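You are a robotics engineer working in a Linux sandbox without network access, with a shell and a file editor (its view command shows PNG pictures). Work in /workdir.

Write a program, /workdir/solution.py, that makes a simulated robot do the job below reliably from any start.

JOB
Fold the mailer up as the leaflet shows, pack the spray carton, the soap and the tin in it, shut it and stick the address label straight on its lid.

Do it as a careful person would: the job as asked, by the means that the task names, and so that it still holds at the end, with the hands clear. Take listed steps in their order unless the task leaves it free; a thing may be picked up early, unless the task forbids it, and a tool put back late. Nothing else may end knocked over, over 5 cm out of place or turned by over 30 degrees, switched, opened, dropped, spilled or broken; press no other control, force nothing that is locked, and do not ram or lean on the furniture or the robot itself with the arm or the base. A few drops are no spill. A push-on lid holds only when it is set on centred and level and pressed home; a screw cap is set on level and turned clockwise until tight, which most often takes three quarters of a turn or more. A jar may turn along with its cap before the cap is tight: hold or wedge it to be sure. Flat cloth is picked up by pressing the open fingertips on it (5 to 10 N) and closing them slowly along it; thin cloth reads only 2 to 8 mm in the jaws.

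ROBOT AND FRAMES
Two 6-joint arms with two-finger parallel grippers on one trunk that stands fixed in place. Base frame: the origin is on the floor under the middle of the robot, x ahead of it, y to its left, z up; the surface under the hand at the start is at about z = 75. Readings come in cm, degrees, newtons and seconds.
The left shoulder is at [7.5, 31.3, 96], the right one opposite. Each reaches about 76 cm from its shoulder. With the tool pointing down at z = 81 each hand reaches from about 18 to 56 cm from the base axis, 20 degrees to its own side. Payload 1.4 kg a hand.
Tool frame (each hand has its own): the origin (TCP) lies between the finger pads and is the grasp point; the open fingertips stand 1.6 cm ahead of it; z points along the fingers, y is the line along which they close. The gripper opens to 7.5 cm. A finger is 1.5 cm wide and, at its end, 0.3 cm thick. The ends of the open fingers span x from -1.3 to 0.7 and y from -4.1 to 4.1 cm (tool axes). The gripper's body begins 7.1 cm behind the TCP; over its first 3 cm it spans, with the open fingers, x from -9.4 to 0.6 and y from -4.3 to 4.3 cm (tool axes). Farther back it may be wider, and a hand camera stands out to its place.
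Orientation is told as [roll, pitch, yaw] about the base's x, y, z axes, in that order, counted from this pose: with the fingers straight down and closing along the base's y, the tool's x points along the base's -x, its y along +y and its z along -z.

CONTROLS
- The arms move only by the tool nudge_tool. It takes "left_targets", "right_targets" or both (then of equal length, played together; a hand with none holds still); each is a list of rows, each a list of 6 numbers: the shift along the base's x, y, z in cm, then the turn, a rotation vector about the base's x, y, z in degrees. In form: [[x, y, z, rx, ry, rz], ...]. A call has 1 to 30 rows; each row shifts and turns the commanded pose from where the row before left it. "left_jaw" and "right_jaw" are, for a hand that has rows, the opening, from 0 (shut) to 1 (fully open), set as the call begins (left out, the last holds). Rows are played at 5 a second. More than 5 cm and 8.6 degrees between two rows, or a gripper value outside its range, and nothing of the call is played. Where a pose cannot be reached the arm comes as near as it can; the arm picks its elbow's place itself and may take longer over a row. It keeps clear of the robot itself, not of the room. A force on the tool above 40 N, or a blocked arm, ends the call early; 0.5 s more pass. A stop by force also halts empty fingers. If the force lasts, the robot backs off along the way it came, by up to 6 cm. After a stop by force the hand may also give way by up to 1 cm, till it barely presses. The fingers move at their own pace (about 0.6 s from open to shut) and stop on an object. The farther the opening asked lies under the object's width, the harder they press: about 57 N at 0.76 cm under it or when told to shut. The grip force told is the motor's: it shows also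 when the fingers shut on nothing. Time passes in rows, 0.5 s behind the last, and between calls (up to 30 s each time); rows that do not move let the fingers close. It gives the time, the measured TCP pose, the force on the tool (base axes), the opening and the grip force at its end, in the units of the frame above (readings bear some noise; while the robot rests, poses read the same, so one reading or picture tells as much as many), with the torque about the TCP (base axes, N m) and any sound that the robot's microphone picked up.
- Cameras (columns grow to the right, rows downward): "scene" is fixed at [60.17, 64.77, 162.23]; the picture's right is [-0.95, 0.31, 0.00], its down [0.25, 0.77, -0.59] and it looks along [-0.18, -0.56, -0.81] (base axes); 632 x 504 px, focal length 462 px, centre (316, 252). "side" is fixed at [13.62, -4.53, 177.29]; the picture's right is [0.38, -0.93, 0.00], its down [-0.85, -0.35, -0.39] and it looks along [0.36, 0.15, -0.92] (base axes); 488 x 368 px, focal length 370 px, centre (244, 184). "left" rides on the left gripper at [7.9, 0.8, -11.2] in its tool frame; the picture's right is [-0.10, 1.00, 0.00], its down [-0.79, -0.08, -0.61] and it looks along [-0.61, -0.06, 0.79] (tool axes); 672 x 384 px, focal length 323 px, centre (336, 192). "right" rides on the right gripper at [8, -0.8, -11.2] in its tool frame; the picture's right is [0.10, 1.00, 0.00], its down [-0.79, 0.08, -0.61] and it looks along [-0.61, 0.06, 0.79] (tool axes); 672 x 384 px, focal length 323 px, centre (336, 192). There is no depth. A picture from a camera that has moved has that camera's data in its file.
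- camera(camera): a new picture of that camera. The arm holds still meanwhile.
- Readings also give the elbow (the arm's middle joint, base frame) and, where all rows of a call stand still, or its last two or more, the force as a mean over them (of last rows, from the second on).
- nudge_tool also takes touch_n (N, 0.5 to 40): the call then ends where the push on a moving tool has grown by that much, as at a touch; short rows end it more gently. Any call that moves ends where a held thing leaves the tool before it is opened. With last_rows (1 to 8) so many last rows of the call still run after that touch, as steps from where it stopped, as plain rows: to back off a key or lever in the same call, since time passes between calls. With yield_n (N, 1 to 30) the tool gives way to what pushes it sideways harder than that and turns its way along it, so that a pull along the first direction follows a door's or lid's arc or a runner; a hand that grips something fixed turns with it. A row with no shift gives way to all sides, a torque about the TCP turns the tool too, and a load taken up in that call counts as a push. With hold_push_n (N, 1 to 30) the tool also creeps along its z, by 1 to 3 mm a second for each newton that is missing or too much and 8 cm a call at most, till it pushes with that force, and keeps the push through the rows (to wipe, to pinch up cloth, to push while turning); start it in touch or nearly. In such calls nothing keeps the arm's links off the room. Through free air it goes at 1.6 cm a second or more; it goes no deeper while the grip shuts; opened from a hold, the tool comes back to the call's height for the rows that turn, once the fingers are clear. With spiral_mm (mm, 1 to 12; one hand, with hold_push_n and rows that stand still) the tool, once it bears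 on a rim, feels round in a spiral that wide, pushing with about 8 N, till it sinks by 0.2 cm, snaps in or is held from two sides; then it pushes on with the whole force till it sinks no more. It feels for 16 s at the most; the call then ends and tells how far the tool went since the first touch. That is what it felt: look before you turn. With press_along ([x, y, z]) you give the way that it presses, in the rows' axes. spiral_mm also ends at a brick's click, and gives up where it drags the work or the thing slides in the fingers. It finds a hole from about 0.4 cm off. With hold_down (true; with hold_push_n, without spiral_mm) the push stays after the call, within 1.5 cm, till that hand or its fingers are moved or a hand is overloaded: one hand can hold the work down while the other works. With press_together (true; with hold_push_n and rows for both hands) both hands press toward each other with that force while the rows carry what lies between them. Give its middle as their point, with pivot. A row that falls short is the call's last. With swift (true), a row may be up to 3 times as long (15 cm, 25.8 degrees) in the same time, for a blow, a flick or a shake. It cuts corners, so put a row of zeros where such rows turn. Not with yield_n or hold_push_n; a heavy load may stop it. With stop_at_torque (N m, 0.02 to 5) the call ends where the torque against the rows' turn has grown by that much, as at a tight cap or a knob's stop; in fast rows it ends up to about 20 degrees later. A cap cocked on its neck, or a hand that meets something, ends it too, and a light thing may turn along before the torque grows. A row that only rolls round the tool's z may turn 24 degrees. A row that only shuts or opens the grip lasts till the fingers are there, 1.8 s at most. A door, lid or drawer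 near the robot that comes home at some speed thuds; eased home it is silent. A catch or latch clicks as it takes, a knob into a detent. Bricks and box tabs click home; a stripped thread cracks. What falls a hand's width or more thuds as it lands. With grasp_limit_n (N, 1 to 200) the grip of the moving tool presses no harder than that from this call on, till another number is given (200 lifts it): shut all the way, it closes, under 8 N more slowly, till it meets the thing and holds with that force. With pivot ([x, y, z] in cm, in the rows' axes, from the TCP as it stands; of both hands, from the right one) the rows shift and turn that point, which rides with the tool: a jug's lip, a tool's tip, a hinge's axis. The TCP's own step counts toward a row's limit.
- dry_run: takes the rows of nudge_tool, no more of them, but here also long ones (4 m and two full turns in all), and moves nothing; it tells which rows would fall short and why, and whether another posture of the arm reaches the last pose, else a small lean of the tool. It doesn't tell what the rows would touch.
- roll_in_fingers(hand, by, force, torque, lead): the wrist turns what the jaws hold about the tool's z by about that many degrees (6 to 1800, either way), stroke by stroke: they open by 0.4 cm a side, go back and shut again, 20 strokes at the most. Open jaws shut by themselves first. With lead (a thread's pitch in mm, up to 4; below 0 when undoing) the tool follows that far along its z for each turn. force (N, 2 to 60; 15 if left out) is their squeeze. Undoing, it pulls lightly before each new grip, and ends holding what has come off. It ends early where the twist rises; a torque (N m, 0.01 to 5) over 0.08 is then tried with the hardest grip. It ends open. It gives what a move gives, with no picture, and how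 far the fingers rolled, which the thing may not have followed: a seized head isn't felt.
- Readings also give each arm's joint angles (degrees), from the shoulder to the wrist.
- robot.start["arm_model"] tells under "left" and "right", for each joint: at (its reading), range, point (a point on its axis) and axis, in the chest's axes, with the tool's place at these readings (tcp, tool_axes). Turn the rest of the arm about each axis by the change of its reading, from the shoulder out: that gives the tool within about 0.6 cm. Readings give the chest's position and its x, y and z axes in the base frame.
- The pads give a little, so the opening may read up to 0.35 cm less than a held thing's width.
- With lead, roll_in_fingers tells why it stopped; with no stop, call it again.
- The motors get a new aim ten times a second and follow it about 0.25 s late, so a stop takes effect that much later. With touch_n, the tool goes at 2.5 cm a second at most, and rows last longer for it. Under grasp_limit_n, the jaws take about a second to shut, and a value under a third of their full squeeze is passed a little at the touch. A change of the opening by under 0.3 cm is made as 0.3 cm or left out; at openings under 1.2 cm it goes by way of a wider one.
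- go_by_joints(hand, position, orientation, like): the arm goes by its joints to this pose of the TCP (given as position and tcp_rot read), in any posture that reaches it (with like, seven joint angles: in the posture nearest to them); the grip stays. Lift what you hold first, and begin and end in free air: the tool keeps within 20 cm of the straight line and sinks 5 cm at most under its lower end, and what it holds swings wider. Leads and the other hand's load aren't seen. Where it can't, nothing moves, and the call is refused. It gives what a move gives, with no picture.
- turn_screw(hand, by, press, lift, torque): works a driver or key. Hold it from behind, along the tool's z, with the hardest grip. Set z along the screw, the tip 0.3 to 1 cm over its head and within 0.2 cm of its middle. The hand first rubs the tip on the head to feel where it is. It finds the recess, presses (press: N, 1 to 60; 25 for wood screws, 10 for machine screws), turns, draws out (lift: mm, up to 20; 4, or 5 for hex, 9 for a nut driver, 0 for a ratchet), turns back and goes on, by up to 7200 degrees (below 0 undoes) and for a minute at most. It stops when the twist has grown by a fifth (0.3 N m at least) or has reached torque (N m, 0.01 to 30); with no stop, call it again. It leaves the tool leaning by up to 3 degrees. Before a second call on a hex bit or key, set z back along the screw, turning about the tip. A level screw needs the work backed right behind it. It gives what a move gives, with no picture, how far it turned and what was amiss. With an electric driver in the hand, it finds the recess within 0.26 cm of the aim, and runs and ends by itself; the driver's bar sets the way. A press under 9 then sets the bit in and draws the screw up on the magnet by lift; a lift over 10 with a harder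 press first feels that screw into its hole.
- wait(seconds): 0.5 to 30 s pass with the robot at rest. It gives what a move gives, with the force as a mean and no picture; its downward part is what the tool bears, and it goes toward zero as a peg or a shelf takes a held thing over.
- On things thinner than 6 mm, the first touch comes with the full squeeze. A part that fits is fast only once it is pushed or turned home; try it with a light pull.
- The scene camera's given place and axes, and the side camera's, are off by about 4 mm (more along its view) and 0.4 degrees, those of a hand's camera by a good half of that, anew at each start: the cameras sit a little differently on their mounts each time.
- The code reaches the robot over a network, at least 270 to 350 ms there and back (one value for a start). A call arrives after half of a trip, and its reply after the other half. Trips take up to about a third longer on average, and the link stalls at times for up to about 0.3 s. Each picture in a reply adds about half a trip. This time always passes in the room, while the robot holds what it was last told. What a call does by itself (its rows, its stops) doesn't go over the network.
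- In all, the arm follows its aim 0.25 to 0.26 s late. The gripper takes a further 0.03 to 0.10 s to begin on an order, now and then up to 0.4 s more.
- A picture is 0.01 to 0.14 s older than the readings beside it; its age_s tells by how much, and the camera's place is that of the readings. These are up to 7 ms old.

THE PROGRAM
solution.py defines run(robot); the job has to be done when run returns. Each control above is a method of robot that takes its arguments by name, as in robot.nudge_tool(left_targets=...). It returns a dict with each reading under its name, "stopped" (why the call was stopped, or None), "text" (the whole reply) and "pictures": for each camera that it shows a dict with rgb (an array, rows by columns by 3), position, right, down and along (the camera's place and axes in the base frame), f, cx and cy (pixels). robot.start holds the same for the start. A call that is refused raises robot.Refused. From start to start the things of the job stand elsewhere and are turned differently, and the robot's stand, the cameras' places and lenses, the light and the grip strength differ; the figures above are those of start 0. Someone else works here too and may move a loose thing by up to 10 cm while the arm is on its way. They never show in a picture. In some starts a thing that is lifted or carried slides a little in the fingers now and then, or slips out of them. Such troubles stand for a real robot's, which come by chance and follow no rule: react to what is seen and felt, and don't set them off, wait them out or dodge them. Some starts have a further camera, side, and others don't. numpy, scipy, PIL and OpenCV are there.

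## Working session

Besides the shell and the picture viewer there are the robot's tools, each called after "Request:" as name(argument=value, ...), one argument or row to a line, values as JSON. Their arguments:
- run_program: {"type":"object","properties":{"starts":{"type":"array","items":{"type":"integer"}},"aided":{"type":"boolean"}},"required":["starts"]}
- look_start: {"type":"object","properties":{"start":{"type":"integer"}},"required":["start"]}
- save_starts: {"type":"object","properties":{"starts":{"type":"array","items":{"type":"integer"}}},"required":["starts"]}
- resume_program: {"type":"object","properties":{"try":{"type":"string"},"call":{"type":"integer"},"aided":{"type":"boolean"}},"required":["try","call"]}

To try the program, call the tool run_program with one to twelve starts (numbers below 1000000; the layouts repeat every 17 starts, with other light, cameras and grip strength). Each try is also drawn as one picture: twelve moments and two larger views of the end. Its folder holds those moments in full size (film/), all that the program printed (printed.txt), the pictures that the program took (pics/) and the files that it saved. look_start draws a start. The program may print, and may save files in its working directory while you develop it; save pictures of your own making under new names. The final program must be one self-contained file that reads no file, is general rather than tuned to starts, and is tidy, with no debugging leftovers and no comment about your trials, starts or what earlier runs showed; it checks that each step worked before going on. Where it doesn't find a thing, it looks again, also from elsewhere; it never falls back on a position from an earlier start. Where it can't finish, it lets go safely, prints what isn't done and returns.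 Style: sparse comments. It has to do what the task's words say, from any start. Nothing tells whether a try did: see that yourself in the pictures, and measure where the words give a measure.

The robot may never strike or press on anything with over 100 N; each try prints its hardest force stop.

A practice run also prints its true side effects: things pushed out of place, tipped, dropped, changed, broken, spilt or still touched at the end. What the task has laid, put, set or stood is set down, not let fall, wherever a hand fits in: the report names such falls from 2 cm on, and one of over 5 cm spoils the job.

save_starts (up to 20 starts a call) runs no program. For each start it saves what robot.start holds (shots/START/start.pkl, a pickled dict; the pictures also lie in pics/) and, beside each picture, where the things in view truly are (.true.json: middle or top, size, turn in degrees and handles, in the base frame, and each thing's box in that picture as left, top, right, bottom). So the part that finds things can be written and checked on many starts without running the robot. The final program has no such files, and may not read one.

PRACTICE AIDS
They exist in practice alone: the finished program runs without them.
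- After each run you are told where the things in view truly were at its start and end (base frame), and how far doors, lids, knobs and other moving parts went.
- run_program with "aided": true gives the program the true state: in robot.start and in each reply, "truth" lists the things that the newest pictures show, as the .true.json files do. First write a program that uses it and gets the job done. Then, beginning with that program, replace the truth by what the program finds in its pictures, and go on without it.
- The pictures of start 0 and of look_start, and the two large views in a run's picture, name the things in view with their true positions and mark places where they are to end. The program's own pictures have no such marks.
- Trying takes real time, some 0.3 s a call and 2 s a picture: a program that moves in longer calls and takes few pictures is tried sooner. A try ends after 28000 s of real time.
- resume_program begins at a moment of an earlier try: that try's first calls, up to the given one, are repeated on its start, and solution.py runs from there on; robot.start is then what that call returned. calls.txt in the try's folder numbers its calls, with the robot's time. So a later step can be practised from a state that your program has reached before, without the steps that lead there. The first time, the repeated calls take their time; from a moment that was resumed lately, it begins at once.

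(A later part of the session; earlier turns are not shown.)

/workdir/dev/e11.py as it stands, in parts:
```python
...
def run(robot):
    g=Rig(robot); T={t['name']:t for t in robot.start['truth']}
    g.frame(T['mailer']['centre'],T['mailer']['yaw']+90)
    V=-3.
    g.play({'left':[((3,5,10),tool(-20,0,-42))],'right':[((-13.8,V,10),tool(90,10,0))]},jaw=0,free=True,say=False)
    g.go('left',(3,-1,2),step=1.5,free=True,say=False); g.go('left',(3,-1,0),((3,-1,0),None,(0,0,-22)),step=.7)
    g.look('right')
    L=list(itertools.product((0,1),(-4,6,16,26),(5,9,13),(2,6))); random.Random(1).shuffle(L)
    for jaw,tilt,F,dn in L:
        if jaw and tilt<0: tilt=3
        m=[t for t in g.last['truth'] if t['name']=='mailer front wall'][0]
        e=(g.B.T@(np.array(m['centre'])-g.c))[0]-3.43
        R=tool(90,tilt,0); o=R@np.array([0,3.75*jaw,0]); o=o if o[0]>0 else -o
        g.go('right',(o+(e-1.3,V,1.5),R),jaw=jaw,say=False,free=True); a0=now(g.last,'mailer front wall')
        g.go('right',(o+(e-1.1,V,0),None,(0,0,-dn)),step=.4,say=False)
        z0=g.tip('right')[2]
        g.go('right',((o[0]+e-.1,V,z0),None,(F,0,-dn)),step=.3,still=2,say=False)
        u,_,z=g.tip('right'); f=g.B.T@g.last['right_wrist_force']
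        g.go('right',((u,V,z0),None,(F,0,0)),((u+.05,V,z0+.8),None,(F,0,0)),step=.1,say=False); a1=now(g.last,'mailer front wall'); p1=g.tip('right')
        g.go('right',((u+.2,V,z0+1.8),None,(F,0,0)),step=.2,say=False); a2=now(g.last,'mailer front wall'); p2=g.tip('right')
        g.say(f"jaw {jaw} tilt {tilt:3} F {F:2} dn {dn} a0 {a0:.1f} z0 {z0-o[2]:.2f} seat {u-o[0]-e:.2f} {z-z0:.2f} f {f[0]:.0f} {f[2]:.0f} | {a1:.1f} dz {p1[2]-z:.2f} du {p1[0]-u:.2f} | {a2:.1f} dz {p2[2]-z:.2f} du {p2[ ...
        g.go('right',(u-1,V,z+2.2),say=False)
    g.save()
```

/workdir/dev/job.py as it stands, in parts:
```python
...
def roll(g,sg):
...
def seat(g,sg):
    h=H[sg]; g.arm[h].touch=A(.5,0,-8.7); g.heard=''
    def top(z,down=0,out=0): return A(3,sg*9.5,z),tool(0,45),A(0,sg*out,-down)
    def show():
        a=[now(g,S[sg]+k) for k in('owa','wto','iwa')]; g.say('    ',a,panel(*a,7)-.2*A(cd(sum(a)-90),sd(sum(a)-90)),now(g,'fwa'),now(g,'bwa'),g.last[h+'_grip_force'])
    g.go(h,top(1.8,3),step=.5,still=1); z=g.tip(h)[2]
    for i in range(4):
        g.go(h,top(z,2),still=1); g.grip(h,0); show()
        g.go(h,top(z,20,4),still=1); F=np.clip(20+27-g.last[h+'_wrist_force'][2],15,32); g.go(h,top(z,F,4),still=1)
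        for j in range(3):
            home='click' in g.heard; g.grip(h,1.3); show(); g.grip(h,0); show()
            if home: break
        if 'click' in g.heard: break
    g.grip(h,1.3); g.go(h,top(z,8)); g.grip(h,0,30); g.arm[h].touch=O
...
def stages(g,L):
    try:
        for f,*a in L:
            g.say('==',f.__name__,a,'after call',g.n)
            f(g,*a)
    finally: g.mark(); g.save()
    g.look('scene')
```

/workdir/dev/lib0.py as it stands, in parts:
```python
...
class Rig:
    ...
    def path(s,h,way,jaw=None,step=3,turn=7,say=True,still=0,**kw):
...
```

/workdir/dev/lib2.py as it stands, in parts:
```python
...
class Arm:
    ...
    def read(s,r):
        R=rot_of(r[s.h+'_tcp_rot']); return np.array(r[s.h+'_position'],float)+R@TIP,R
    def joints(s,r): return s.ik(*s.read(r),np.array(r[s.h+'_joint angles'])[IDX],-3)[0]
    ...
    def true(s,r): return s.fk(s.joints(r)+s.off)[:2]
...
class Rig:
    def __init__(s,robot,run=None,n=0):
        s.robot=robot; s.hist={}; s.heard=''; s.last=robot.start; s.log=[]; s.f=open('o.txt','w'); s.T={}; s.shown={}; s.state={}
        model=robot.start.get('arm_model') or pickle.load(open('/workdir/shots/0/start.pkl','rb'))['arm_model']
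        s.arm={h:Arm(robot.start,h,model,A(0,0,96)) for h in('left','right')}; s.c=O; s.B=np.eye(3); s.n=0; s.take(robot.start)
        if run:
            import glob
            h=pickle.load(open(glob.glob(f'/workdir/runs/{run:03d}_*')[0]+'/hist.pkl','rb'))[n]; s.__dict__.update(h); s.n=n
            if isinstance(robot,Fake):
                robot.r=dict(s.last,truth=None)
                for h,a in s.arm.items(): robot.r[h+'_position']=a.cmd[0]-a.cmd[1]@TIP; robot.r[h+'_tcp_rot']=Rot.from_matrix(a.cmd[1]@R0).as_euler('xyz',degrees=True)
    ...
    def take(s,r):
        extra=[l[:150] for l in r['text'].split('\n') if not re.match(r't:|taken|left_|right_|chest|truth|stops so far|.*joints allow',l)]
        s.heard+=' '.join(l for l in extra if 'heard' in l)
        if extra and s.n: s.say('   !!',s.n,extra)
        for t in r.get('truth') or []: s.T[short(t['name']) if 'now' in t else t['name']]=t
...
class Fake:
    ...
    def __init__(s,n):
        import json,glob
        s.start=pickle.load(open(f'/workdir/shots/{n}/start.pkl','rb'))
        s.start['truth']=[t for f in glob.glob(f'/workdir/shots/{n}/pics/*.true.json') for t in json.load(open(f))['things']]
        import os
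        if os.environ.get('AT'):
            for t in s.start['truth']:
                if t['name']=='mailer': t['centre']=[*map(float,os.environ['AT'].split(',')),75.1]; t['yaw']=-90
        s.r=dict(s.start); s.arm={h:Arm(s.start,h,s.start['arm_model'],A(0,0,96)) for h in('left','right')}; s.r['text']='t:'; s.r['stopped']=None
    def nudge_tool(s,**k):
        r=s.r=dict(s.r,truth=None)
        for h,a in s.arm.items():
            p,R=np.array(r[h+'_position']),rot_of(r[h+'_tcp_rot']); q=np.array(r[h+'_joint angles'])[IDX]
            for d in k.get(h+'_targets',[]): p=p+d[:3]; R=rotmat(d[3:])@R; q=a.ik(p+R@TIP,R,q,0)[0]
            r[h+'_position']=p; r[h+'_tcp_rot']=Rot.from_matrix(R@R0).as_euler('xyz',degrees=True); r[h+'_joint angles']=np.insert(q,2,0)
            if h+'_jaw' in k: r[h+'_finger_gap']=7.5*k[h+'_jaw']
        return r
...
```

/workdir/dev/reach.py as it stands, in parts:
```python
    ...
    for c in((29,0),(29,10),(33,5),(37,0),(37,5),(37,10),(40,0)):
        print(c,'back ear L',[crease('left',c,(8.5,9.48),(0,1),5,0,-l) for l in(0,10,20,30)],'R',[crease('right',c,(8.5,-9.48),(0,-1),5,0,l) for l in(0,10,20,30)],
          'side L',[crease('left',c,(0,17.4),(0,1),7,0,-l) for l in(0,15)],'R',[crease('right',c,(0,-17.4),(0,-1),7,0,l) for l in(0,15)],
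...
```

View /tmp/m.png

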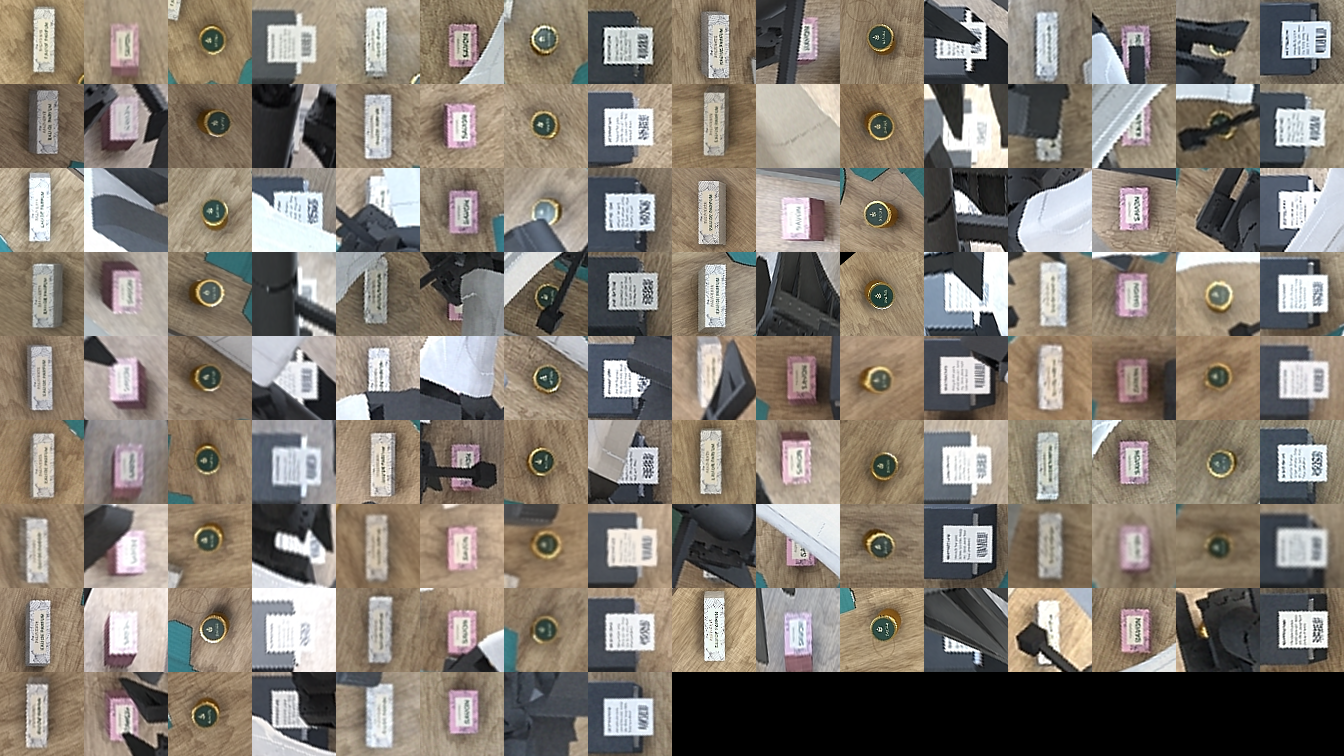

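```bash
cd /workdir; mkdir -p dev/src; grep -h '!!' runs/0[4-8]*/o.txt | sed 's/[0-9.]\+/N/g' | sort | uniq -c | sort -rn | cut -c1-330 | head -20
cat > dev/src/a_base.py <<'E'
"""Fold a mailer, pack three things in it, shut it and stick the address label on.

Lengths are in cm, angles in degrees, forces in N. Moves are given in the mailer's frame:
u away from the robot, v to the left, z up from the table. A side is 1 (left) or -1 (right).
"""
import copy
import cv2
import numpy as np
from scipy.spatial.transform import Rotation

TABLE=75.
X,Y,Z=np.eye(3)
ZERO=np.zeros(3)
SIDES=(1,-1)
HAND={1:'left',-1:'right'}
DOWN=np.diag([-1.,1,-1])
TIP=np.array([.1,0,1.6])
JOINTS=[0,1,3,4,5,6]
STIFFNESS=np.array([75,80,80,13,10.5,10])
PLAY=np.array([.22,.03,.08,.05,.05,0])

class Failed(Exception):
    """A step did not work."""

class Unreachable(Failed):
    """A pose is beyond the arm."""

def vec(*a): return np.array(a,float)
def norm(v): return float(np.linalg.norm(v))
def unit(v): return np.asarray(v,float)/(norm(v)+1e-9)
def sind(a): return np.sin(np.radians(a))
def cosd(a): return np.cos(np.radians(a))
def heading(v): return float(np.degrees(np.arctan2(v[1],v[0])))
def wrap(a,period=360): return (a+period/2)%period-period/2
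def spin(axis,angle):
    x,y,z=axis; K=np.array([[0,-z,y],[z,0,-x],[-y,x,0]])
    return np.eye(3)+sind(angle)*K+(1-cosd(angle))*K@K
def rz(angle): return spin(Z,angle)
def rotvec(R): return Rotation.from_matrix(R).as_rotvec(degrees=True)
def rotmat(v): return spin(unit(v),norm(v))
def tool(yaw,du=0,dv=0):
    """Fingers down, turned by yaw, their tips leaning toward +u by du and toward +v by dv."""
    a,b=spin(Y,-du),spin(X,dv)
    return (a@b if abs(sind(yaw))>.7 else b@a)@rz(yaw)@DOWN

class Arm:
    """Kinematics at the fingertips, allowing for joint offsets, friction and compliance."""
    def __init__(s,start,name):
        m=start['arm_model'][name]; chest=vec(*start['chest position'])
        s.name=name
        s.at=np.array(m['at'])[JOINTS]; s.limits=np.array(m['range'],float)[JOINTS]
        s.points=np.array(m['point'])[JOINTS]+chest; s.axes=[unit(m['axis'][j]) for j in JOINTS]
        s.R=Rotation.from_matrix(np.array(m['tool_axes']).T).as_matrix(); s.tip=m['tcp']+chest+s.R@TIP
        s.offset=np.zeros(6); s.contact=ZERO; s.sync(start)
    def fk(s,q):
        R,t,points,axes=np.eye(3),ZERO,[],[]
        for point,axis,angle in zip(s.points,s.axes,q-s.at):
            points.append(R@point+t); axes.append(R@axis)
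            Q=spin(axis,angle); t=R@(point-Q@point)+t; R=R@Q
        return R@s.tip+t,R@s.R,np.array(points),np.array(axes)
    def ik(s,p,R,q,margin=2):
        for _ in range(30):
            p0,R0,points,axes=s.fk(q)
            e=np.r_[p-p0,15*np.radians(rotvec(R@R0.T))]
            if norm(e)<.005: break
            J=np.vstack([np.cross(axes,p0-points).T,15*axes.T])
            d=np.degrees(np.linalg.solve(J.T@J+.3*np.eye(6),J.T@e))
            q=np.clip(q+d*min(1,20/np.abs(d).max()),s.limits[:,0]+margin,s.limits[:,1]-margin)
        return q,norm(e)
    def solve(s,p,R):
        q,error=s.ik(p,R,s.q+s.offset); q=q-s.offset
        if error>.15 or q[2]<36: raise Unreachable(f'the {s.name} hand cannot reach {p.round()}')
        return q
    def read(s,reply):
        R=Rotation.from_euler('xyz',reply[s.name+'_tcp_rot'],degrees=True).as_matrix()@DOWN
        return reply[s.name+'_position']+R@TIP,R
    def motors(s,reply): return s.ik(*s.read(reply),np.array(reply[s.name+'_joint angles'])[JOINTS],-3)[0]
    def joints(s,reply):
        q=s.motors(reply)
        return q-PLAY*np.tanh((s.sent-q)/.2)
    def sync(s,reply):
        """Start afresh from where the arm is, as the robot does after a stop."""
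        s.command=s.read(reply); s.q=s.sent=s.motors(reply)
        s.goal=s.fk(s.q+s.offset)[:2]; s.lag=np.zeros(6); s.trim=s.force=ZERO
    def plan(s,way,step,turn):
        poses=[]; (p0,R0),F0=s.goal,s.force
        for p,R,F in way:
            r=rotvec(R@R0.T); n=int(max(norm(p-p0)/step,norm(r)/turn,norm(F-F0)/3)-1e-6)+1
            poses+=[(p0+(p-p0)*k/n,rotmat(r*k/n)@R0,F0+(F-F0)*k/n) for k in range(1,n+1)]
            p0,R0,F0=p,R,F
        return poses
    def row(s,p,R,F):
        """The row that brings the fingertips to p, R while they push with F."""
        q=s.solve(p,R); points,axes=s.fk(q)[2:]
        band=vec(.36,.45+.016*norm((points[3]-points[1])[:2]),.38,.5,.42,.42)+PLAY
        s.lag=np.clip(s.lag+10*(q-s.q),-band,band); s.q,s.goal,s.force=q,(p,R),F
        load=np.cross(axes,p-points)@F+np.cross(axes,R@s.contact)@Z*F[2]
        s.sent=q+s.lag+np.degrees(load/100/STIFFNESS)
        p,R=s.fk(s.sent)[:2]; p0,R0=s.command; tcp=p0-R0@TIP
        d=np.r_[p+s.trim-R@TIP-tcp,rotvec(R@R0.T)]; d/=max(1,norm(d[:3])/4.9,norm(d[3:])/8.5)
        R=rotmat(d[3:])@R0; s.command=(tcp+d[:3]+R@TIP,R)
        return d.tolist()

def hand_parts(gap):
    """Corners of the convex parts of a hand in its own axes, from the fingertips."""
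    def block(xs,ys,depth): return [(x-.1,y,-depth) for x in xs for y in ys]
    def finger(side,sections): return [p for d,x in sections for p in block((-x,.6),(side*gap/2,side*(gap/2+.17+.32*min(d,7.7))),d)]
    parts=[finger(side,sections) for side in SIDES for sections in (((0,.4),(4,3.3)),((4,3.3),(6,5.4)),((6,5.4),(7.7,9.4),(8.7,9.4)))]
    parts.append([p for d in (8.7,11.5) for p in block((-9.4,.6),(-4.3,4.3),d)])
    parts.append([(-4.5+r*cosd(a),r*sind(a),-d) for d,r in ((11.5,3),(24,3.7)) for a in range(0,360,45)])
    parts.append([p for d in (13.2,14.6) for p in block((-2,8),(-.7,.7),d)])
    parts.append([p for d in (12.3,15.6) for p in block((7.1,10.3),(-2.2,2.2),d)])
    return [np.array(part) for part in parts]
E
cat > dev/src/b_see.py <<'E'
def mirrored(half): return half+[(u,-v) for u,v in half[::-1]]
def cut_pattern():
    """Each panel of the flat mailer: its parent, a point and the axis of its crease, its outline."""
    cut={'base':(None,(0,0),Z,mirrored([(-5.64,9.83),(5.64,9.83)])),
         'front':('base',(-5.64,0),Y,mirrored([(-11.45,0.01),(-11.7,.7),(-12.5,1.1),(-12.5,9.48),(-5.64,9.48)])),
         'back':('base',(5.64,0),-Y,mirrored([(5.64,9.48),(12.53,9.48)])),
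         'lid':('back',(12.53,0),-Y,mirrored([(12.53,8.7),(23.5,8.7)])),
         'tuck':('lid',(23.5,0),-Y,mirrored([(23.5,8.3),(28,8.2),(29.2,7.6),(29.65,6.4)]))}
    ear=[(5.9,9.48),(5.9,14.3),(6.3,14.55),(10.8,14.55),(12.2,12.1),(12.3,9.48)]
    wing=[(12.8,8.7),(13,10.2),(14,11.9),(15.5,13.4),(17.3,14.6),(20.6,14.6),(22.7,8.7)]
    for side in SIDES:
        for name,parent,outline in (('front ear','front',[(-u,v) for u,v in ear]),('back ear','back',ear),('wing','lid',wing),
                ('outer','base',[(-5.72,9.83),(-5.72,16.73),(5.72,16.73),(5.72,9.83)]),
                ('top',('outer',side),[(-5.4,16.73),(-5.4,17.41),(5.4,17.41),(5.4,16.73)]),
                ('inner',('top',side),[(-5.4,17.41),(-5.1,24),(5.1,24),(5.4,17.41)])):
            cut[name,side]=(parent,(0,side*outline[0][1]),side*X,[(u,side*v) for u,v in outline])
    return cut
CUT=cut_pattern()

def flat(outline): return np.c_[np.array(outline,float),np.zeros(len(outline))]
def rectangle(length,width): return flat(mirrored([(-length/2,width/2),(length/2,width/2)]))
def circle(radius): return flat([(radius*cosd(a),radius*sind(a)) for a in range(0,360,20)])
def rim_points(corners,spacing):
    """Points along a polygon's sides, and the sides' directions."""
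    points,tangents=[],[]
    for a,b in zip(corners,np.roll(corners,-1,0)):
        n=int(norm(b-a)/spacing+.5)
        points+=[a+(b-a)*(k+.5)/n for k in range(n)]; tangents+=[unit(b-a)]*n
    return np.array(points),np.array(tangents)
def twist(axis,point): return np.radians(np.r_[axis,np.cross(point,axis)])
def slide(axis): return np.r_[ZERO,axis]

class Body:
    """A thing made of flat faces, with the figures (place, turn, crease angles) that pose it."""
    skin=0
    def __init__(s,**pose): s.pose=dict(dict(x=0.,y=0.,z=0.,yaw=0.,pitch=0.,roll=0.),**pose)
    def __getitem__(s,key): return s.pose.get(key,0.)
    def posed(s,changes):
        other=copy.copy(s); other.pose={**s.pose,**changes}
        return other
    def origin(s): return vec(s['x'],s['y'],TABLE+s['z'])
    def axes(s): return rz(s['yaw'])@spin(Y,s['pitch'])@spin(X,s['roll'])
    def freedoms(s):
        c,R=s.origin(),s.axes()
        return dict(x=slide(X),y=slide(Y),z=slide(Z),yaw=twist(Z,c),pitch=twist(rz(s['yaw'])@Y,c),roll=twist(R@X,c))
    def faces(s):
        c,R,freedoms=s.origin(),s.axes(),s.freedoms()
        return [(corners,R,c,freedoms) for corners in s.shape]

class Mailer(Body):
    skin=.15
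    def panels(s):
        placed={}
        for name,(parent,at,axis,outline) in CUT.items():
            if parent is None: R,t,freedoms=s.axes(),s.origin()+.15*Z,s.freedoms()
            else:
                _,R,t,freedoms=placed[parent]; p,Q=vec(*at,0),spin(axis,s[name])
                freedoms={**freedoms,name:twist(R@axis,t+R@p)}; R,t=R@Q,t+R@(p-Q@p)
            placed[name]=(flat(outline),R,t,freedoms)
        return placed
    def faces(s): return list(s.panels().values())
    def surface(s,spacing):
        points=[]
        for corners,R,t,_ in s.faces():
            low,high=corners.min(0),corners.max(0)
            us,vs=[np.linspace(low[i],high[i],2*int((high[i]-low[i])/spacing+1)+1)[1::2] for i in (0,1)]
            points+=[t+R@vec(u,v,0) for u in us for v in vs if cv2.pointPolygonTest(corners[:,:2].astype('f4'),(u,v),False)>0]
        return np.array(points)
    @staticmethod
    def contrast(view): return view.teal
    @staticmethod
    def is_edge(inside,outside): return (tealness(inside)>.24)&(tealness(outside)<.2)

def tealness(rgb): return (rgb[...,1:].min(-1)-rgb[...,0])/(rgb[...,1:].max(-1)+10)
def warmth(rgb): return (rgb[...,0]-rgb[...,2])/(rgb.mean(-1)+10)
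def sample(image,at):
    return cv2.remap(image,at[...,0].astype('f4'),at[...,1].astype('f4'),cv2.INTER_LINEAR,borderMode=cv2.BORDER_REPLICATE)

class View:
    """A picture and the pose of its camera, corrected by the calibration and by its own small error."""
    def __init__(s,name,picture,rig):
        s.name,s.arm,s.bias=name,rig.arms.get(name),rig.bias[name]
        s.focal,s.centre=picture['f'],vec(picture['cx'],picture['cy'])-.5
        s.given=vec(*picture['position']),Rotation.from_matrix(np.array([picture[k] for k in ('right','down','along')]).T).as_matrix()
        s.error=np.zeros(6); s.size=picture['rgb'].shape[:2]
        s.stance={h:(arm,arm.joints(rig.last),rig.gap(h)) for h,arm in rig.arms.items()}
        if s.arm:
            p,R=s.arm.read(rig.last); s.given=R.T@(s.given[0]-p),R.T@s.given[1]
        s.rgb=cv2.GaussianBlur(picture['rgb'].astype('f4'),(0,0),.7)
        s.teal=s.rgb@np.float32([-1,.5,.5]); s.place(); s.mask_robot()
    def place(s):
        mount=s.bias[-6:]+s.error
        if s.arm:
            p,R,points,axes=s.arm.fk(s.stance[s.name][1]+s.bias[:6]); offset,turned=s.given
            s.freedoms=[twist(axis,point) for axis,point in zip(axes,points)]
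        else:
            (p,R),offset,turned=s.given,ZERO,np.eye(3); s.freedoms=[]
        s.freedoms+=[slide(axis) for axis in R.T]+[twist(axis,p+R@offset) for axis in R.T]
        s.position,s.R=p+R@(offset+mount[:3]),R@rotmat(mount[3:])@turned
    def project(s,points):
        d=(points-s.position)@s.R
        return s.centre+s.focal*d[...,:2]/np.maximum(d[...,2:],.5),d[...,2]
    def polygon(s,corners,pairs=None):
        """Pixels of a polygon's corners, cut off where it passes behind the camera."""
        depth=s.project(corners)[1]-1.5; kept=[]
        for i,j in pairs or zip(range(len(corners)),np.roll(range(len(corners)),-1)):
            if depth[i]>0: kept.append(corners[i])
            if depth[i]*depth[j]<0: kept.append(corners[i]+(corners[j]-corners[i])*depth[i]/(depth[i]-depth[j]))
        return np.int32(np.round(8*s.project(np.array(kept))[0])) if kept else None
    def mask_robot(s):
        s.robot=np.zeros(s.size,'u1'); cube=np.array([(x,y,z) for x in SIDES for y in SIDES for z in SIDES])
        for h,(arm,q,gap) in s.stance.items():
            p,R,points,_=arm.fk(q+(s.bias[:6] if h==s.name else arm.offset))
            parts=[p+part@R.T for part in hand_parts(gap)]
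            if h==s.name: parts=parts[:7]
            else: parts+=[np.vstack([points[i]+3.4*cube,points[i+1]+3.4*cube]) for i in range(5)]
            for part in parts:
                n=len(part); outline=s.polygon(part,[(i,j) for i in range(n) for j in range(n)] if s.project(part)[1].min()<1.5 else None)
                if outline is not None: cv2.fillConvexPoly(s.robot,cv2.convexHull(outline),1,shift=3)
        s.robot=cv2.dilate(s.robot,np.ones((13,13) if s.arm else (7,7),'u1'))
        s.robot[:3]=s.robot[-3:]=s.robot[:,:3]=s.robot[:,-3:]=1
        teal=tealness(s.rgb); plain=(warmth(s.rgb)>.2)|(s.rgb.mean(-1)>120)
        s.evidence=np.float32(teal>.3)-np.float32(plain&(teal<.12)&(s.robot==0))
        s.evidence[:3]=s.evidence[-3:]=s.evidence[:,:3]=s.evidence[:,-3:]=0
    def lookup(s,image,points):
        pixels,depth=s.project(points)
        column,line=[np.clip(np.round(pixels[...,i]),0,s.size[1-i]-1).astype(int)*(depth>1.5) for i in (0,1)]
        return image[line,column]
    def facing(s,body):
        return [(corners,R,t+body.skin*R[:,2]*np.sign((s.position-t)@R[:,2]),freedoms) for corners,R,t,freedoms in body.faces()]
    def silhouette(s,body):
        mask=np.zeros(s.size,'u1')
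        for corners,R,t,_ in s.facing(body):
            outline=s.polygon(t+corners@R.T)
            if outline is not None: cv2.fillPoly(mask,[outline],1,shift=3)
        return mask
    def agreement(s,mailer):
        """The area, in square cm, of the mailer's outline that is teal, less the area that plainly is not."""
        return float(s.evidence[s.silhouette(mailer)>0].sum())*(max(norm(mailer.origin()-s.position),25)/s.focal)**2
    def edges(s,body,reach,keys):
        """How far the body's outline lies from the edges in the picture, and how that changes with each figure."""
        mask=s.silhouette(body); points,tangents,motions=[],[],[]
        for corners,R,t,freedoms in s.facing(body):
            p,d=rim_points(corners,.4); points.append(t+p@R.T); tangents.append(d@R.T)
            motions+=[[freedoms.get(k,np.zeros(6)) for k in keys]]*len(p)
        points,tangents=np.vstack(points),np.vstack(tangents)
        at,depth=s.project(points); along=s.project(points+.05*tangents)[0]-at
        length=np.linalg.norm(along,axis=1)+1e-9; normal=along[:,::-1]*[1,-1]/length[:,None]
        scale=s.focal/np.maximum(depth,1); margin=np.maximum(2.2,.45*scale)[:,None]
        across=sample(mask.astype('f4'),np.stack([at-margin*normal,at+margin*normal],1))@[1,-1]
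        keep=(np.abs(across)>.8)&(s.lookup(s.robot,points)==0)&(depth>4)&(length>.015*scale)
        if keep.sum()<4: return None
        at,scale,normal,points=at[keep],scale[keep],normal[keep]*np.sign(across[keep,None]),points[keep]
        steps=np.linspace(-1,1,41); span=np.maximum(reach*scale,2.5); width=np.maximum(span/16,1.2)[:,None]
        def probe(image,distance): return sample(image,at[:,None]+distance[...,None]*normal[:,None])
        distance=span[:,None]*steps; contrast=body.contrast(s)
        drop=probe(contrast,distance-width)-probe(contrast,distance+width)
        valid=body.is_edge(probe(s.rgb,distance-width-1.5),probe(s.rgb,distance+width+1.5))&(probe(s.robot,distance+width+1.5)==0)
        score=drop*valid*(1-.4*np.abs(steps)); rows=np.arange(len(at)); best=score.argmax(1)
        found=(score[rows,best]>6)&(best>0)&(best<40)
        weight=np.maximum(drop-.7*drop[rows,best,None],0)*(np.abs(distance-distance[rows,best,None])<=2*width)
        miss=(weight*distance).sum(1)/(weight.sum(1)+1e-9)/scale
        gradient=np.c_[normal,-((at-s.centre)*normal).sum(1)/s.focal]@s.R.T
        wrench=np.c_[np.cross(points,gradient),gradient]
        moves=np.einsum('ij,ikj->ik',wrench,np.array(motions).reshape(len(keep),len(keys),6)[keep])
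        return found,miss,np.hypot(.15,1.2/scale),moves,-wrench@np.array(s.freedoms).T

def fit(body,views,spread,reaches=(1.5,1,.6,.4,.3),calibrate=False):
    """Match a body's outline to the pictures. spread says how far each free figure may be off.

    Gives the posed body; its doubt holds what is left of each spread, its support the matched points and their share.
    """
    keys=list(spread); n=len(keys); body=body.posed({}); start=vec(*[body[k] for k in keys])
    blocks=[(v.error,[.12]*3+[.2]*3 if v.arm else [.04]*3+[.02]*3) for v in views]; shared={}
    if calibrate:
        for v in views:
            if v.name not in shared:
                shared[v.name]=len(blocks); blocks.append((v.bias,[2.5]*6+[.2]*3+[.25]*3 if v.arm else [.45]*3+[.35]*3))
    sigma=np.concatenate([list(spread.values())]+[b[1] for b in blocks]); ends=n+np.cumsum([0]+[len(b[0]) for b in blocks])
    for reach in reaches:
        terms=[]; tried=0
        for i,v in enumerate(views):
            seen=v.edges(body,reach,keys)
            if seen is None: continue
            found,miss,noise,moves,camera=seen; J=np.zeros((len(miss),len(sigma))); tried+=len(miss)
            J[:,:n]=moves; J[:,ends[i]:ends[i+1]]=camera[:,-6:]
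            if calibrate: J[:,ends[shared[v.name]]:ends[shared[v.name]+1]]=camera
            terms.append(np.c_[miss,noise,J][found])
        terms=np.vstack(terms or [np.zeros((0,2+len(sigma)))]); miss,noise,J=terms[:,0],terms[:,1],terms[:,2:]
        off=np.concatenate([vec(*[body[k] for k in keys])-start]+[b[0] for b in blocks]); change=np.zeros(len(sigma))
        for tolerance in (1,.5,.3,.2,.2):
            left=miss-J@change; weight=1/(noise**2*(1+(left/np.maximum(tolerance*reach,.5*noise))**2)**2)
            information=J.T@(J*weight[:,None])+np.diag(sigma**-2.)
            change=np.linalg.solve(information,J.T@(weight*miss)-off/sigma**2)
        body.pose.update({k:body[k]+d for k,d in zip(keys,change)})
        for (values,_),first in zip(blocks,ends): values+=change[first:first+len(values)]
        for v in views: v.place()
    body.doubt=dict(zip(keys,np.sqrt(np.diag(np.linalg.inv(information)))))
    matched=int((np.abs(left)<noise).sum()); body.support=matched,matched/max(tried,1)
    return body

def search(mailer,views,radius,turn,step=1.5):
    """The place and turn, near the given ones, at which most of the mailer falls on teal."""
    shifts=np.arange(-radius,radius+.01,step); shifts=np.array([(x,y,0) for x in shifts for y in shifts]); best=(-1e9,)
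    points=mailer.surface(2.2)-mailer.origin()
    for angle in np.arange(-turn,turn+.01,3*step):
        cloud=np.float32(mailer.origin()+points@rz(angle).T+shifts[:,None])
        score=sum(v.lookup(v.evidence,cloud).sum(1) for v in views); k=score.argmax()
        best=max(best,(score[k],*shifts[k,:2],angle))
    return mailer.posed(dict(x=mailer['x']+best[1],y=mailer['y']+best[2],yaw=mailer['yaw']+best[3]))
E
cat > dev/src/c_rig.py <<'E'
class Rig:
    """Both arms and all cameras, worked in a frame that lies on the table."""
    def __init__(s,robot):
        s.robot=robot; s.last=robot.start; s.heard=''; s.lost_grip=False
        s.arms={h:Arm(robot.start,h) for h in HAND.values()}; s.resume={}
        s.fixed=[name for name in ('scene','side') if name in robot.start['pictures']]
        s.bias={name:np.zeros(6 if name in s.fixed else 12) for name in s.fixed+list(s.arms)}
        for h,arm in s.arms.items(): arm.offset=s.bias[h][:6]
        s.frame(0,0,0)
    def frame(s,x,y,yaw): s.origin,s.axes=vec(x,y,TABLE),rz(yaw)
    def local(s,p): return s.axes.T@(p-s.origin)
    def world(s,p): return s.origin+s.axes@p
    def tip(s,h):
        arm=s.arms[h]
        return s.local(arm.fk(arm.joints(s.last)+arm.offset)[0])
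    def aim(s,h):
        p,R=s.arms[h].goal
        return s.local(p),s.axes.T@R
    def gap(s,h): return s.last[h+'_finger_gap']
    def send(s,**call):
        s.last=reply=s.robot.nudge_tool(**call)
        s.heard+=' '.join(line for line in reply['text'].split('\n') if 'heard' in line)
        return reply
    def play(s,ways,jaw=None,step=2.5,turn=6,still=0,free=False,brace=None,**options):
        """Move hands along ways, whose points are a place, or (place, orientation[, force]).

        With free, the miss at the end trims later moves. The hand named by brace pushes against the moving one.
        """
        plans={}
        for h,way in ways.items():
            R=s.aim(h)[1]; points=[]
            for w in way:
                p,turned,F=(*w,ZERO)[:3] if np.ndim(w[0]) else (w,None,ZERO); R=R if turned is None else turned
                points.append((s.world(vec(*p)),s.axes@R,s.axes@vec(*F)))
            plans[h]=s.arms[h].plan(points,step,turn)
        for other,pose in s.resume.items():
            if other not in ways: s.arms[other].goal,s.arms[other].force=pose[:2],pose[2]; plans[other]=[pose]
        if brace: plans[brace]=[(*s.arms[brace].goal,vec(-F[0],-F[1],s.arms[brace].force[2])) for _,_,F in plans[h]]
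        s.resume={}; n=max(map(len,plans.values()))+still
        plans={h:poses+poses[-1:]*(n-len(poses)) for h,poses in plans.items()}
        if jaw is not None: options.update({h+'_jaw':g/7.5 for h,g in (jaw if isinstance(jaw,dict) else dict.fromkeys(ways,jaw)).items()})
        done=s.perform(plans,options)
        for h in ways if free and done else ():
            miss=s.axes@(s.aim(h)[0]-s.tip(h))
            if norm(miss)<1.5: s.arms[h].trim=s.arms[h].trim+.5*miss
        return done
    def perform(s,plans,options,tries=3):
        arms={h:copy.copy(s.arms[h]) for h in plans}
        rows={h:[arms[h].row(*pose) for pose in poses] for h,poses in plans.items()}
        for h,arm in arms.items(): vars(s.arms[h]).update(vars(arm))
        for i in range(0,len(rows[h]),30):
            reply=s.send(**{h+'_targets':rows[h][i:i+30] for h in rows},**options)
            if not reply['stopped'] and 'out of reach' not in reply['text']: continue
            for h,arm in s.arms.items():
                if h in plans or reply['stopped']: s.resume[h]=(*arm.goal,arm.force); arm.sync(reply)
            if 'left the tool' not in (reply['stopped'] or '') or not tries: return False
            s.lost_grip=True
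            k=min(range(i,len(rows[h:=next(iter(plans))])),key=lambda k:sum(norm(plans[h][k][0]-s.arms[h].goal[0]) for h in plans))
            rest={h:plans[h][k:] if h in plans else [pose]*(len(rows[next(iter(plans))])-k) for h,pose in s.resume.items()}; s.resume={}
            return s.perform(rest,options,tries-1)
        return True
    def go(s,h,*way,**options): return s.play({h:way},**options)
    def grip(s,h,gap,force=200):
        for _ in range(2):
            was=s.gap(h); reply=s.send(**{h+'_targets':[[0]*6],h+'_jaw':gap/7.5},grasp_limit_n=force)
            if gap or reply[h+'_grip_force']>.6*min(force,40) or abs(was-s.gap(h))<.1: break
        return s.gap(h)
    def wait(s,seconds): s.last=s.robot.wait(seconds=seconds)
    def look(s,*names): return [View(name,s.robot.camera(camera=name)['pictures'][name],s) for name in names]
E
grep -h -i "held\|stopped" runs/07[89]*/o.txt runs/07[89]*/calls.txt | head -5 | cut -c1-300
```

```text
     19    !! N ["left hand out of reach, approached as far as the arm can: row N (row N: the arm would meet the robot's body; short by N cm and N degrees)"]
     15    !! N ['taken']
      5    !! N ['stopped in row N (right hand): the held thing left the tool; the commanded pose is now the measured one']
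      5    !! N ['heard: click, click']
      4    !! N ["right hand out of reach, approached as far as the arm can: row N (row N: the arm would meet the robot's body; short by N cm and N degrees)"]
      3    !! N ["right hand out of reach, approached as far as the arm can: row N (row N: the arm can't take that pose from this posture; short by N cm and N degre"]
      2    !! N ['the right forearm leant on something, up to N N']
      2    !! N ['the left forearm leant on something, up to N N']
      2    !! N ['stopped in row N (right hand): the force on the tool passed its limit at N N (the readings are from after the stop); the commanded pose is now the me']
      2    !! N ['stopped in row N (right hand): the arm was blocked; the commanded pose is now the measured one']
      1    !! N ['stopped in row N (right hand): the arm was blocked (hand on something outside); the commanded pose is now the measured one']
      1    !! N ['stopped in row N (left hand): the held thing left the tool; the commanded pose is now the measured one']
      1    !! N ['stopped in row N (left hand): the force on the tool passed its limit at N N (the readings are from after the stop); the commanded pose is now the mea']
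   !! 259 ['stopped in row 4 (right hand): the held thing left the tool; the commanded pose is now the measured one']
   !! 264 ['stopped in row 4 (right hand): the arm was blocked (hand on something outside); the commanded pose is now the measured one']
```

```bash
cd /workdir; df -h . | tail -1; du -sh runs; ls runs/081_start3/pics | head -4; head -3 runs/081_start3/calls.txt | cut -c1-200; which black autopep8 yapf
python3 - <<'E'
import re
p='/workdir/dev/src/c_rig.py'; t=open(p).read()
a=t.index("        for i in range(0,len(rows[h]),30):"); b=t.index("    def go(s,h")
t=t[:a]+'''        n=len(rows[h])
        for i in range(0,n,30):
            reply=s.send(**{h+'_targets':rows[h][i:i+30] for h in rows},**options)
            if not reply['stopped'] and 'out of reach' not in reply['text']: continue
            for h,arm in s.arms.items():
                if h in plans or reply['stopped']: s.resume[h]=(*arm.goal,arm.force); arm.sync(reply)
            emptied=re.search(r'in row (\\d+).*left the tool',reply['text'])
            if not emptied or not tries: return False
            k=min(i+int(emptied[1]),n)-1
            rest={h:plans.get(h,[pose]*n)[k:] for h,pose in s.resume.items()}; s.resume={}
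            return s.perform(rest,options,tries-1)
        return True
'''+t[b:]
t=t.replace("; s.lost_grip=False","")
open(p,'w').write(t)
p='/workdir/dev/src/a_base.py'; t=open(p).read(); open(p,'w').write(t.replace("import copy\n","import copy\nimport re\n"))
E
cat > dev/src/e_job.py <<'E'
class Job(Rig):
    def survey(s):
        """Find the flat mailer and calibrate arms and cameras on its outline."""
        s.play({HAND[side]:[(vec(25,5+24*side,19),tool(-20*side))] for side in SIDES},jaw=0,step=4,turn=8)
        views=s.look(*s.fixed,*s.arms)
        x,y=search(Mailer(x=38.,y=5.),views,21,54,3).origin()[:2]; x=np.clip(x,32,42)
        for k in range(5):
            ways={HAND[side]:[[(vec(31,38*side,20),tool(0,15)),(vec(x+3,y+22*side,15),tool(-85*side,0,-15*side)),
                (vec(x+7,y+15*side,13),tool(-35*side,20,-25*side)),(vec(x-2,y+15*side,13),tool(60*side,10,-25*side)),
                (vec(x-4,y+10*side,12),tool(0,25,-10*side))][k]] for side in SIDES}
            s.play(ways,step=4,turn=8); views+=s.look(*s.arms)
        s.views=views
    def steps(s): return [('survey',)]
E
cat > dev/h.py <<'E'
"""Dev harness: builds /tmp/main.py from dev/src, logs, checkpoints, resumes."""
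import sys,os,glob,pickle,copy,re,types,json,time,traceback,numpy as np
np.set_printoptions(precision=2,suppress=True,linewidth=170)
def source(): return '\n'.join(open(f).read() for f in sorted(glob.glob('/workdir/dev/src/*.py')))
M=types.ModuleType('main'); sys.modules['main']=M
for f in sorted(glob.glob('/workdir/dev/src/*.py')): exec(compile(open(f).read(),f,'exec'),M.__dict__)
NAMES={'front wall':'front','back wall':'back','lid':'lid','tuck flap':'tuck'}
for w,sg in(('left',1),('right',-1)):
    for a,b in(('front ear','front ear'),('back ear','back ear'),('lid wing','wing'),('outer wall','outer'),('wall top','top'),('inner wall','inner')): NAMES[f'{w} {a}']=(b,sg)
def short(k): return k if isinstance(k,str) else 'lr'[k[1]<0]+''.join(w[0] for w in k[0].split()[:-1])+k[0].split()[-1][:3]
def true_pose(T):
    if 'mailer' not in T: return {}
    m=T['mailer']; p=dict(x=m['centre'][0],y=m['centre'][1],yaw=M.wrap(m['yaw']+90))
    for n,t in T.items():
        if 'now' in t and n[7:] in NAMES: p[NAMES[n[7:]]]=t['now']
    return p
class Spy:
    def __init__(s,robot,n=0):
        s.robot=robot; s.n=n; s.T={}; s.age={}; s.shown={}; s.f=open('o.txt','w'); s.log=[]; s.start=robot.start; s.Refused=robot.Refused; s.take(robot.start,True); s.t0=time.time(); s.tp=0
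    def say(s,*a): print(*a,file=s.f); s.f.flush()
    def take(s,r,first=False):
        extra=[l[:170] for l in r['text'].split('\n') if not re.match(r't:|taken|left_|right_|chest|truth|stops so far|.*joints allow',l)]
        if extra and not first: s.say('   !!',s.n,extra)
        for t in r.get('truth') or []: s.T[t['name']]=t; s.age[t['name']]=s.n
        s.t=r.get('t',getattr(s,'t',0)); return r
    def __getattr__(s,name):
        def call(**k):
            t=time.time(); r=getattr(s.robot,name)(**k); s.n+=1; s.tp+=(time.time()-t)*(name=='camera'); return s.take(r)
        return call
    def changes(s):
        p=true_pose(s.T); new={short(k):round(v) for k,v in p.items() if k not in('x','y','yaw')}
        if p: new['@']=(p['x'],p['y'],round(p['yaw']),s.T['mailer']['tilt'])
        out=' '.join(f'{k}={v}' for k,v in sorted(new.items()) if v!=s.shown.get(k,0)); s.shown=new
        return out
def line():
    return [f.lineno for f in traceback.extract_stack() if '/src/' in f.filename and 'c_rig' not in f.filename][-1:]
def light(g): return types.SimpleNamespace(arms=copy.deepcopy(g.arms),bias=copy.deepcopy(g.bias),last={k:v for k,v in g.last.items() if k not in('pictures','text','truth')})
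_play,_grip,_View=M.Rig.play,M.Rig.grip,M.View.__init__
def play(g,ways,*a,**k):
    ok=_play(g,ways,*a,**k); spy=g.robot
    if isinstance(spy,Spy):
        c=spy.changes()
        for h in ways:
            spy.say(f'#{spy.n} L{line()[0] if line() else 0}',h[0],np.round(g.aim(h)[0],1),'e',np.round(g.tip(h)-g.aim(h)[0],1),'F',np.round(g.axes.T@g.last[h+'_wrist_force']).astype(int),'g',g.gap(h),'|',c); c=''
    return ok
def grip(g,h,*a,**k):
    r=_grip(g,h,*a,**k)
    if isinstance(g.robot,Spy): g.robot.say(f'#{g.robot.n} grip',h[0],r,g.last[h+'_grip_force'],g.robot.changes())
    return r
def view(v,name,picture,g):
    _View(v,name,picture,g); spy=getattr(g,'robot',None)
    if isinstance(spy,Spy): v.n=spy.n; spy.log.append(dict(n=spy.n,name=name,pic={k:x for k,x in picture.items() if k!='rgb'},rig=light(g),T=dict(spy.T),age=dict(spy.age),mailer=copy.deepcopy(getattr(g,'mailer',None))))
M.Rig.play,M.Rig.grip,M.View.__init__=play,grip,view
def folder(run): return glob.glob(f'/workdir/runs/{int(run):03d}_*')[0]
def load_view(dirname,e,bias=None):
    import cv2
    rig=e['rig']; rig.gap=lambda h:rig.last[h+'_finger_gap']
    if bias is not None: rig.bias=bias
    for h,a in rig.arms.items(): a.offset=rig.bias[h][:6]
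    v=M.View(e['name'],dict(e['pic'],rgb=cv2.imread(f"{dirname}/pics/{e['n']:03d}_{e['name']}.png")[...,::-1]),rig); v.n=e['n']
    return v
def drive(robot,run=None,call=0,stop=None,steps=None):
    spy=Spy(robot,call); marks={}; first=0
    if run:
        first,g,spy.T=pickle.load(open(folder(run)+'/hist.pkl','rb'))[call]; g.robot=spy
        for h,a in g.arms.items(): a.offset=g.bias[h][:6]
    else: g=M.Job(spy)
    def mark(i):
        c=copy.copy(g); c.robot=None; c.views=None; c.last={k:v for k,v in g.last.items() if k!='pictures'}; marks[spy.n]=copy.deepcopy((i,c,spy.T))
    try:
        L=steps or g.steps()[first:]
        for i,(name,*args) in enumerate(L):
            if name==stop: break
            mark(first+i); spy.say('==',name,args,'after call',spy.n,'t',round(spy.t),'real',round(time.time()-spy.t0),'pics',round(spy.tp))
            (getattr(g,name) if isinstance(name,str) else lambda *a:name(g,*a))(*args)
        else: i+=1
        mark(first+i); spy.say('== end after call',spy.n,'t',round(spy.t),'real',round(time.time()-spy.t0),'pics',round(spy.tp))
    except Exception: spy.say(traceback.format_exc()[-700:])
    finally: pickle.dump(spy.log,open('log.pkl','wb')); pickle.dump(marks,open('hist.pkl','wb'))
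class Fake:
    class Refused(Exception): pass
    def __init__(s,n):
        s.start=pickle.load(open(f'/workdir/shots/{n}/start.pkl','rb')); s.n=n
        s.T={t['name']:t for f in glob.glob(f'/workdir/shots/{n}/pics/*.true.json') for t in json.load(open(f))['things']}
        s.r=dict(s.start,text='t:',stopped=None); s.arm={h:M.Arm(s.start,h) for h in('left','right')}
    def nudge_tool(s,**k):
        r=s.r=dict(s.r)
        for h,a in s.arm.items():
            p,R=a.read(r); p=p-R@M.TIP; q=np.array(r[h+'_joint angles'])[M.JOINTS]
            for d in k.get(h+'_targets',[]): p=p+d[:3]; R=M.rotmat(d[3:])@R; q=a.ik(p+R@M.TIP,R,q,0)[0]
            r[h+'_position']=p; r[h+'_tcp_rot']=M.Rotation.from_matrix(R@M.DOWN).as_euler('xyz',degrees=True); r[h+'_joint angles']=np.insert(q,2,0)
            if h+'_jaw' in k: r[h+'_finger_gap']=7.5*k[h+'_jaw']
        return r
    def camera(s,camera): return dict(s.r,pictures=s.start['pictures'])
    def wait(s,seconds): return s.r
E
cat > /tmp/t1.py <<'E'
import sys; sys.path.insert(0,'/workdir/dev')
from h import *
for n in range(17):
    f=Fake(n); g=M.Job(f); t=time.time()
    views=g.look(*g.fixed,*g.arms); t1=time.time(); m=M.search(M.Mailer(x=38.,y=5.),views,21,54,3); t2=time.time()
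    k=M.fit(m,views,dict(x=3,y=3,yaw=8),(4,3,2,1.5,1,.6,.4,.3),True); p=true_pose(f.T)
    print(n,[round(m[a]-p[a],1) for a in('x','y','yaw')],[round(float(k[a]-p[a]),2) for a in('x','y','yaw')],k.support,round(t1-t,1),round(t2-t1,1),round(time.time()-t2,1),end=' ')
    g=M.Job(f); g.look=lambda *a:[]; S=M.search; M.search=lambda *a:m
    try: g.survey(); print()
    except M.Failed as e: print(e)
    M.search=S
E
python3 /tmp/t1.py | sed 's/np.float64//g'
```

```text
/dev/vda        252G  2.6G   79G   4% /
1.1G	runs
341_scene.json
341_scene.png
344_left.json
344_left.png
1 2.0 s nudge_tool
2 5.3 s nudge_tool
3 7.2 s nudge_tool
0 [(0.1), (0.1), (2.0)] [0.25, 0.41, 0.38] (1197, 0.9908940397350994) 0.1 0.1 0.5 
1 [(1.4), (0.1), (2.0)] [-0.09, 0.37, -0.09] (1480, 0.9846972721224219) 0.2 0.2 0.6 
2 [(0.0), (-1.1), (2.0)] [-0.78, 0.18, -0.22] (879, 0.846820809248555) 0.1 0.1 0.5 
3 [(0.8), (1.7), (-1.0)] [-0.08, 0.08, 0.18] (1260, 0.9905660377358491) 0.2 0.2 0.4 
4 [(-0.6), (1.3), (-6.0)] [0.15, 0.28, 0.04] (1062, 0.9934518241347053) 0.1 0.2 0.5 
5 [(0.2), (1.5), (-3.0)] [0.16, 0.4, -0.32] (1131, 0.9180194805194806) 0.1 0.1 0.4 
6 [(-1.8), (0.8), (-2.0)] [-0.52, 0.2, -0.57] (867, 0.9362850971922246) 0.2 0.2 0.5 
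7 [(1.2), (0.6), (4.0)] [0.23, 0.42, -0.09] (1279, 0.9930124223602484) 0.1 0.1 0.5 
8 [(-0.7), (0.9), (-5.0)] [0.09, 0.21, -0.54] (1109, 0.9964061096136568) 0.2 0.1 0.4 
9 [(-0.5), (0.0), (-1.0)] [-0.11, -0.28, -0.54] (908, 0.9537815126050421) 0.2 0.2 0.4 
10 [(0.0), (-0.5), (4.0)] [-0.07, 0.21, -0.35] (912, 0.9630411826821542) 0.1 0.1 0.4 
11 [(-0.4), (0.8), (-4.0)] [0.38, 0.03, -0.51] (1064, 0.9055319148936171) 0.2 0.2 0.4 
12 [(0.8), (-1.6), (3.0)] [-0.11, 0.13, -0.25] (1019, 0.8962181178540017) 0.2 0.2 0.5 
13 [(0.5), (-0.7), (-3.0)] [0.01, -0.16, 0.51] (1277, 0.9945482866043613) 0.1 0.1 0.5 
14 [(0.1), (0.0), (4.0)] [-0.0, 0.32, 0.28] (1292, 0.9976833976833976) 0.2 0.2 0.4 
15 [(0.8), (0.7), (-1.0)] [0.1, -0.61, 0.09] (1247, 0.9881141045958796) 0.2 0.2 0.6 
16 [(1.1), (-1.1), (1.0)] [-0.19, 0.06, 0.42] (1361, 0.9941563184806428) 0.1 0.1 0.6 which: no black in (/usr/local/sbin:/usr/local/bin:/usr/sbin:/usr/bin:/sbin:/bin)
which: no autopep8 in (/usr/local/sbin:/usr/local/bin:/usr/sbin:/usr/bin:/sbin:/bin)
which: no yapf in (/usr/local/sbin:/usr/local/bin:/usr/sbin:/usr/bin:/sbin:/bin)
```

```bash
cd /workdir; cat > solution.py <<'E'
import sys; sys.path.insert(0,'/workdir/dev')
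import h
def run(robot): h.drive(robot)
E
```

```text
(no output)
```

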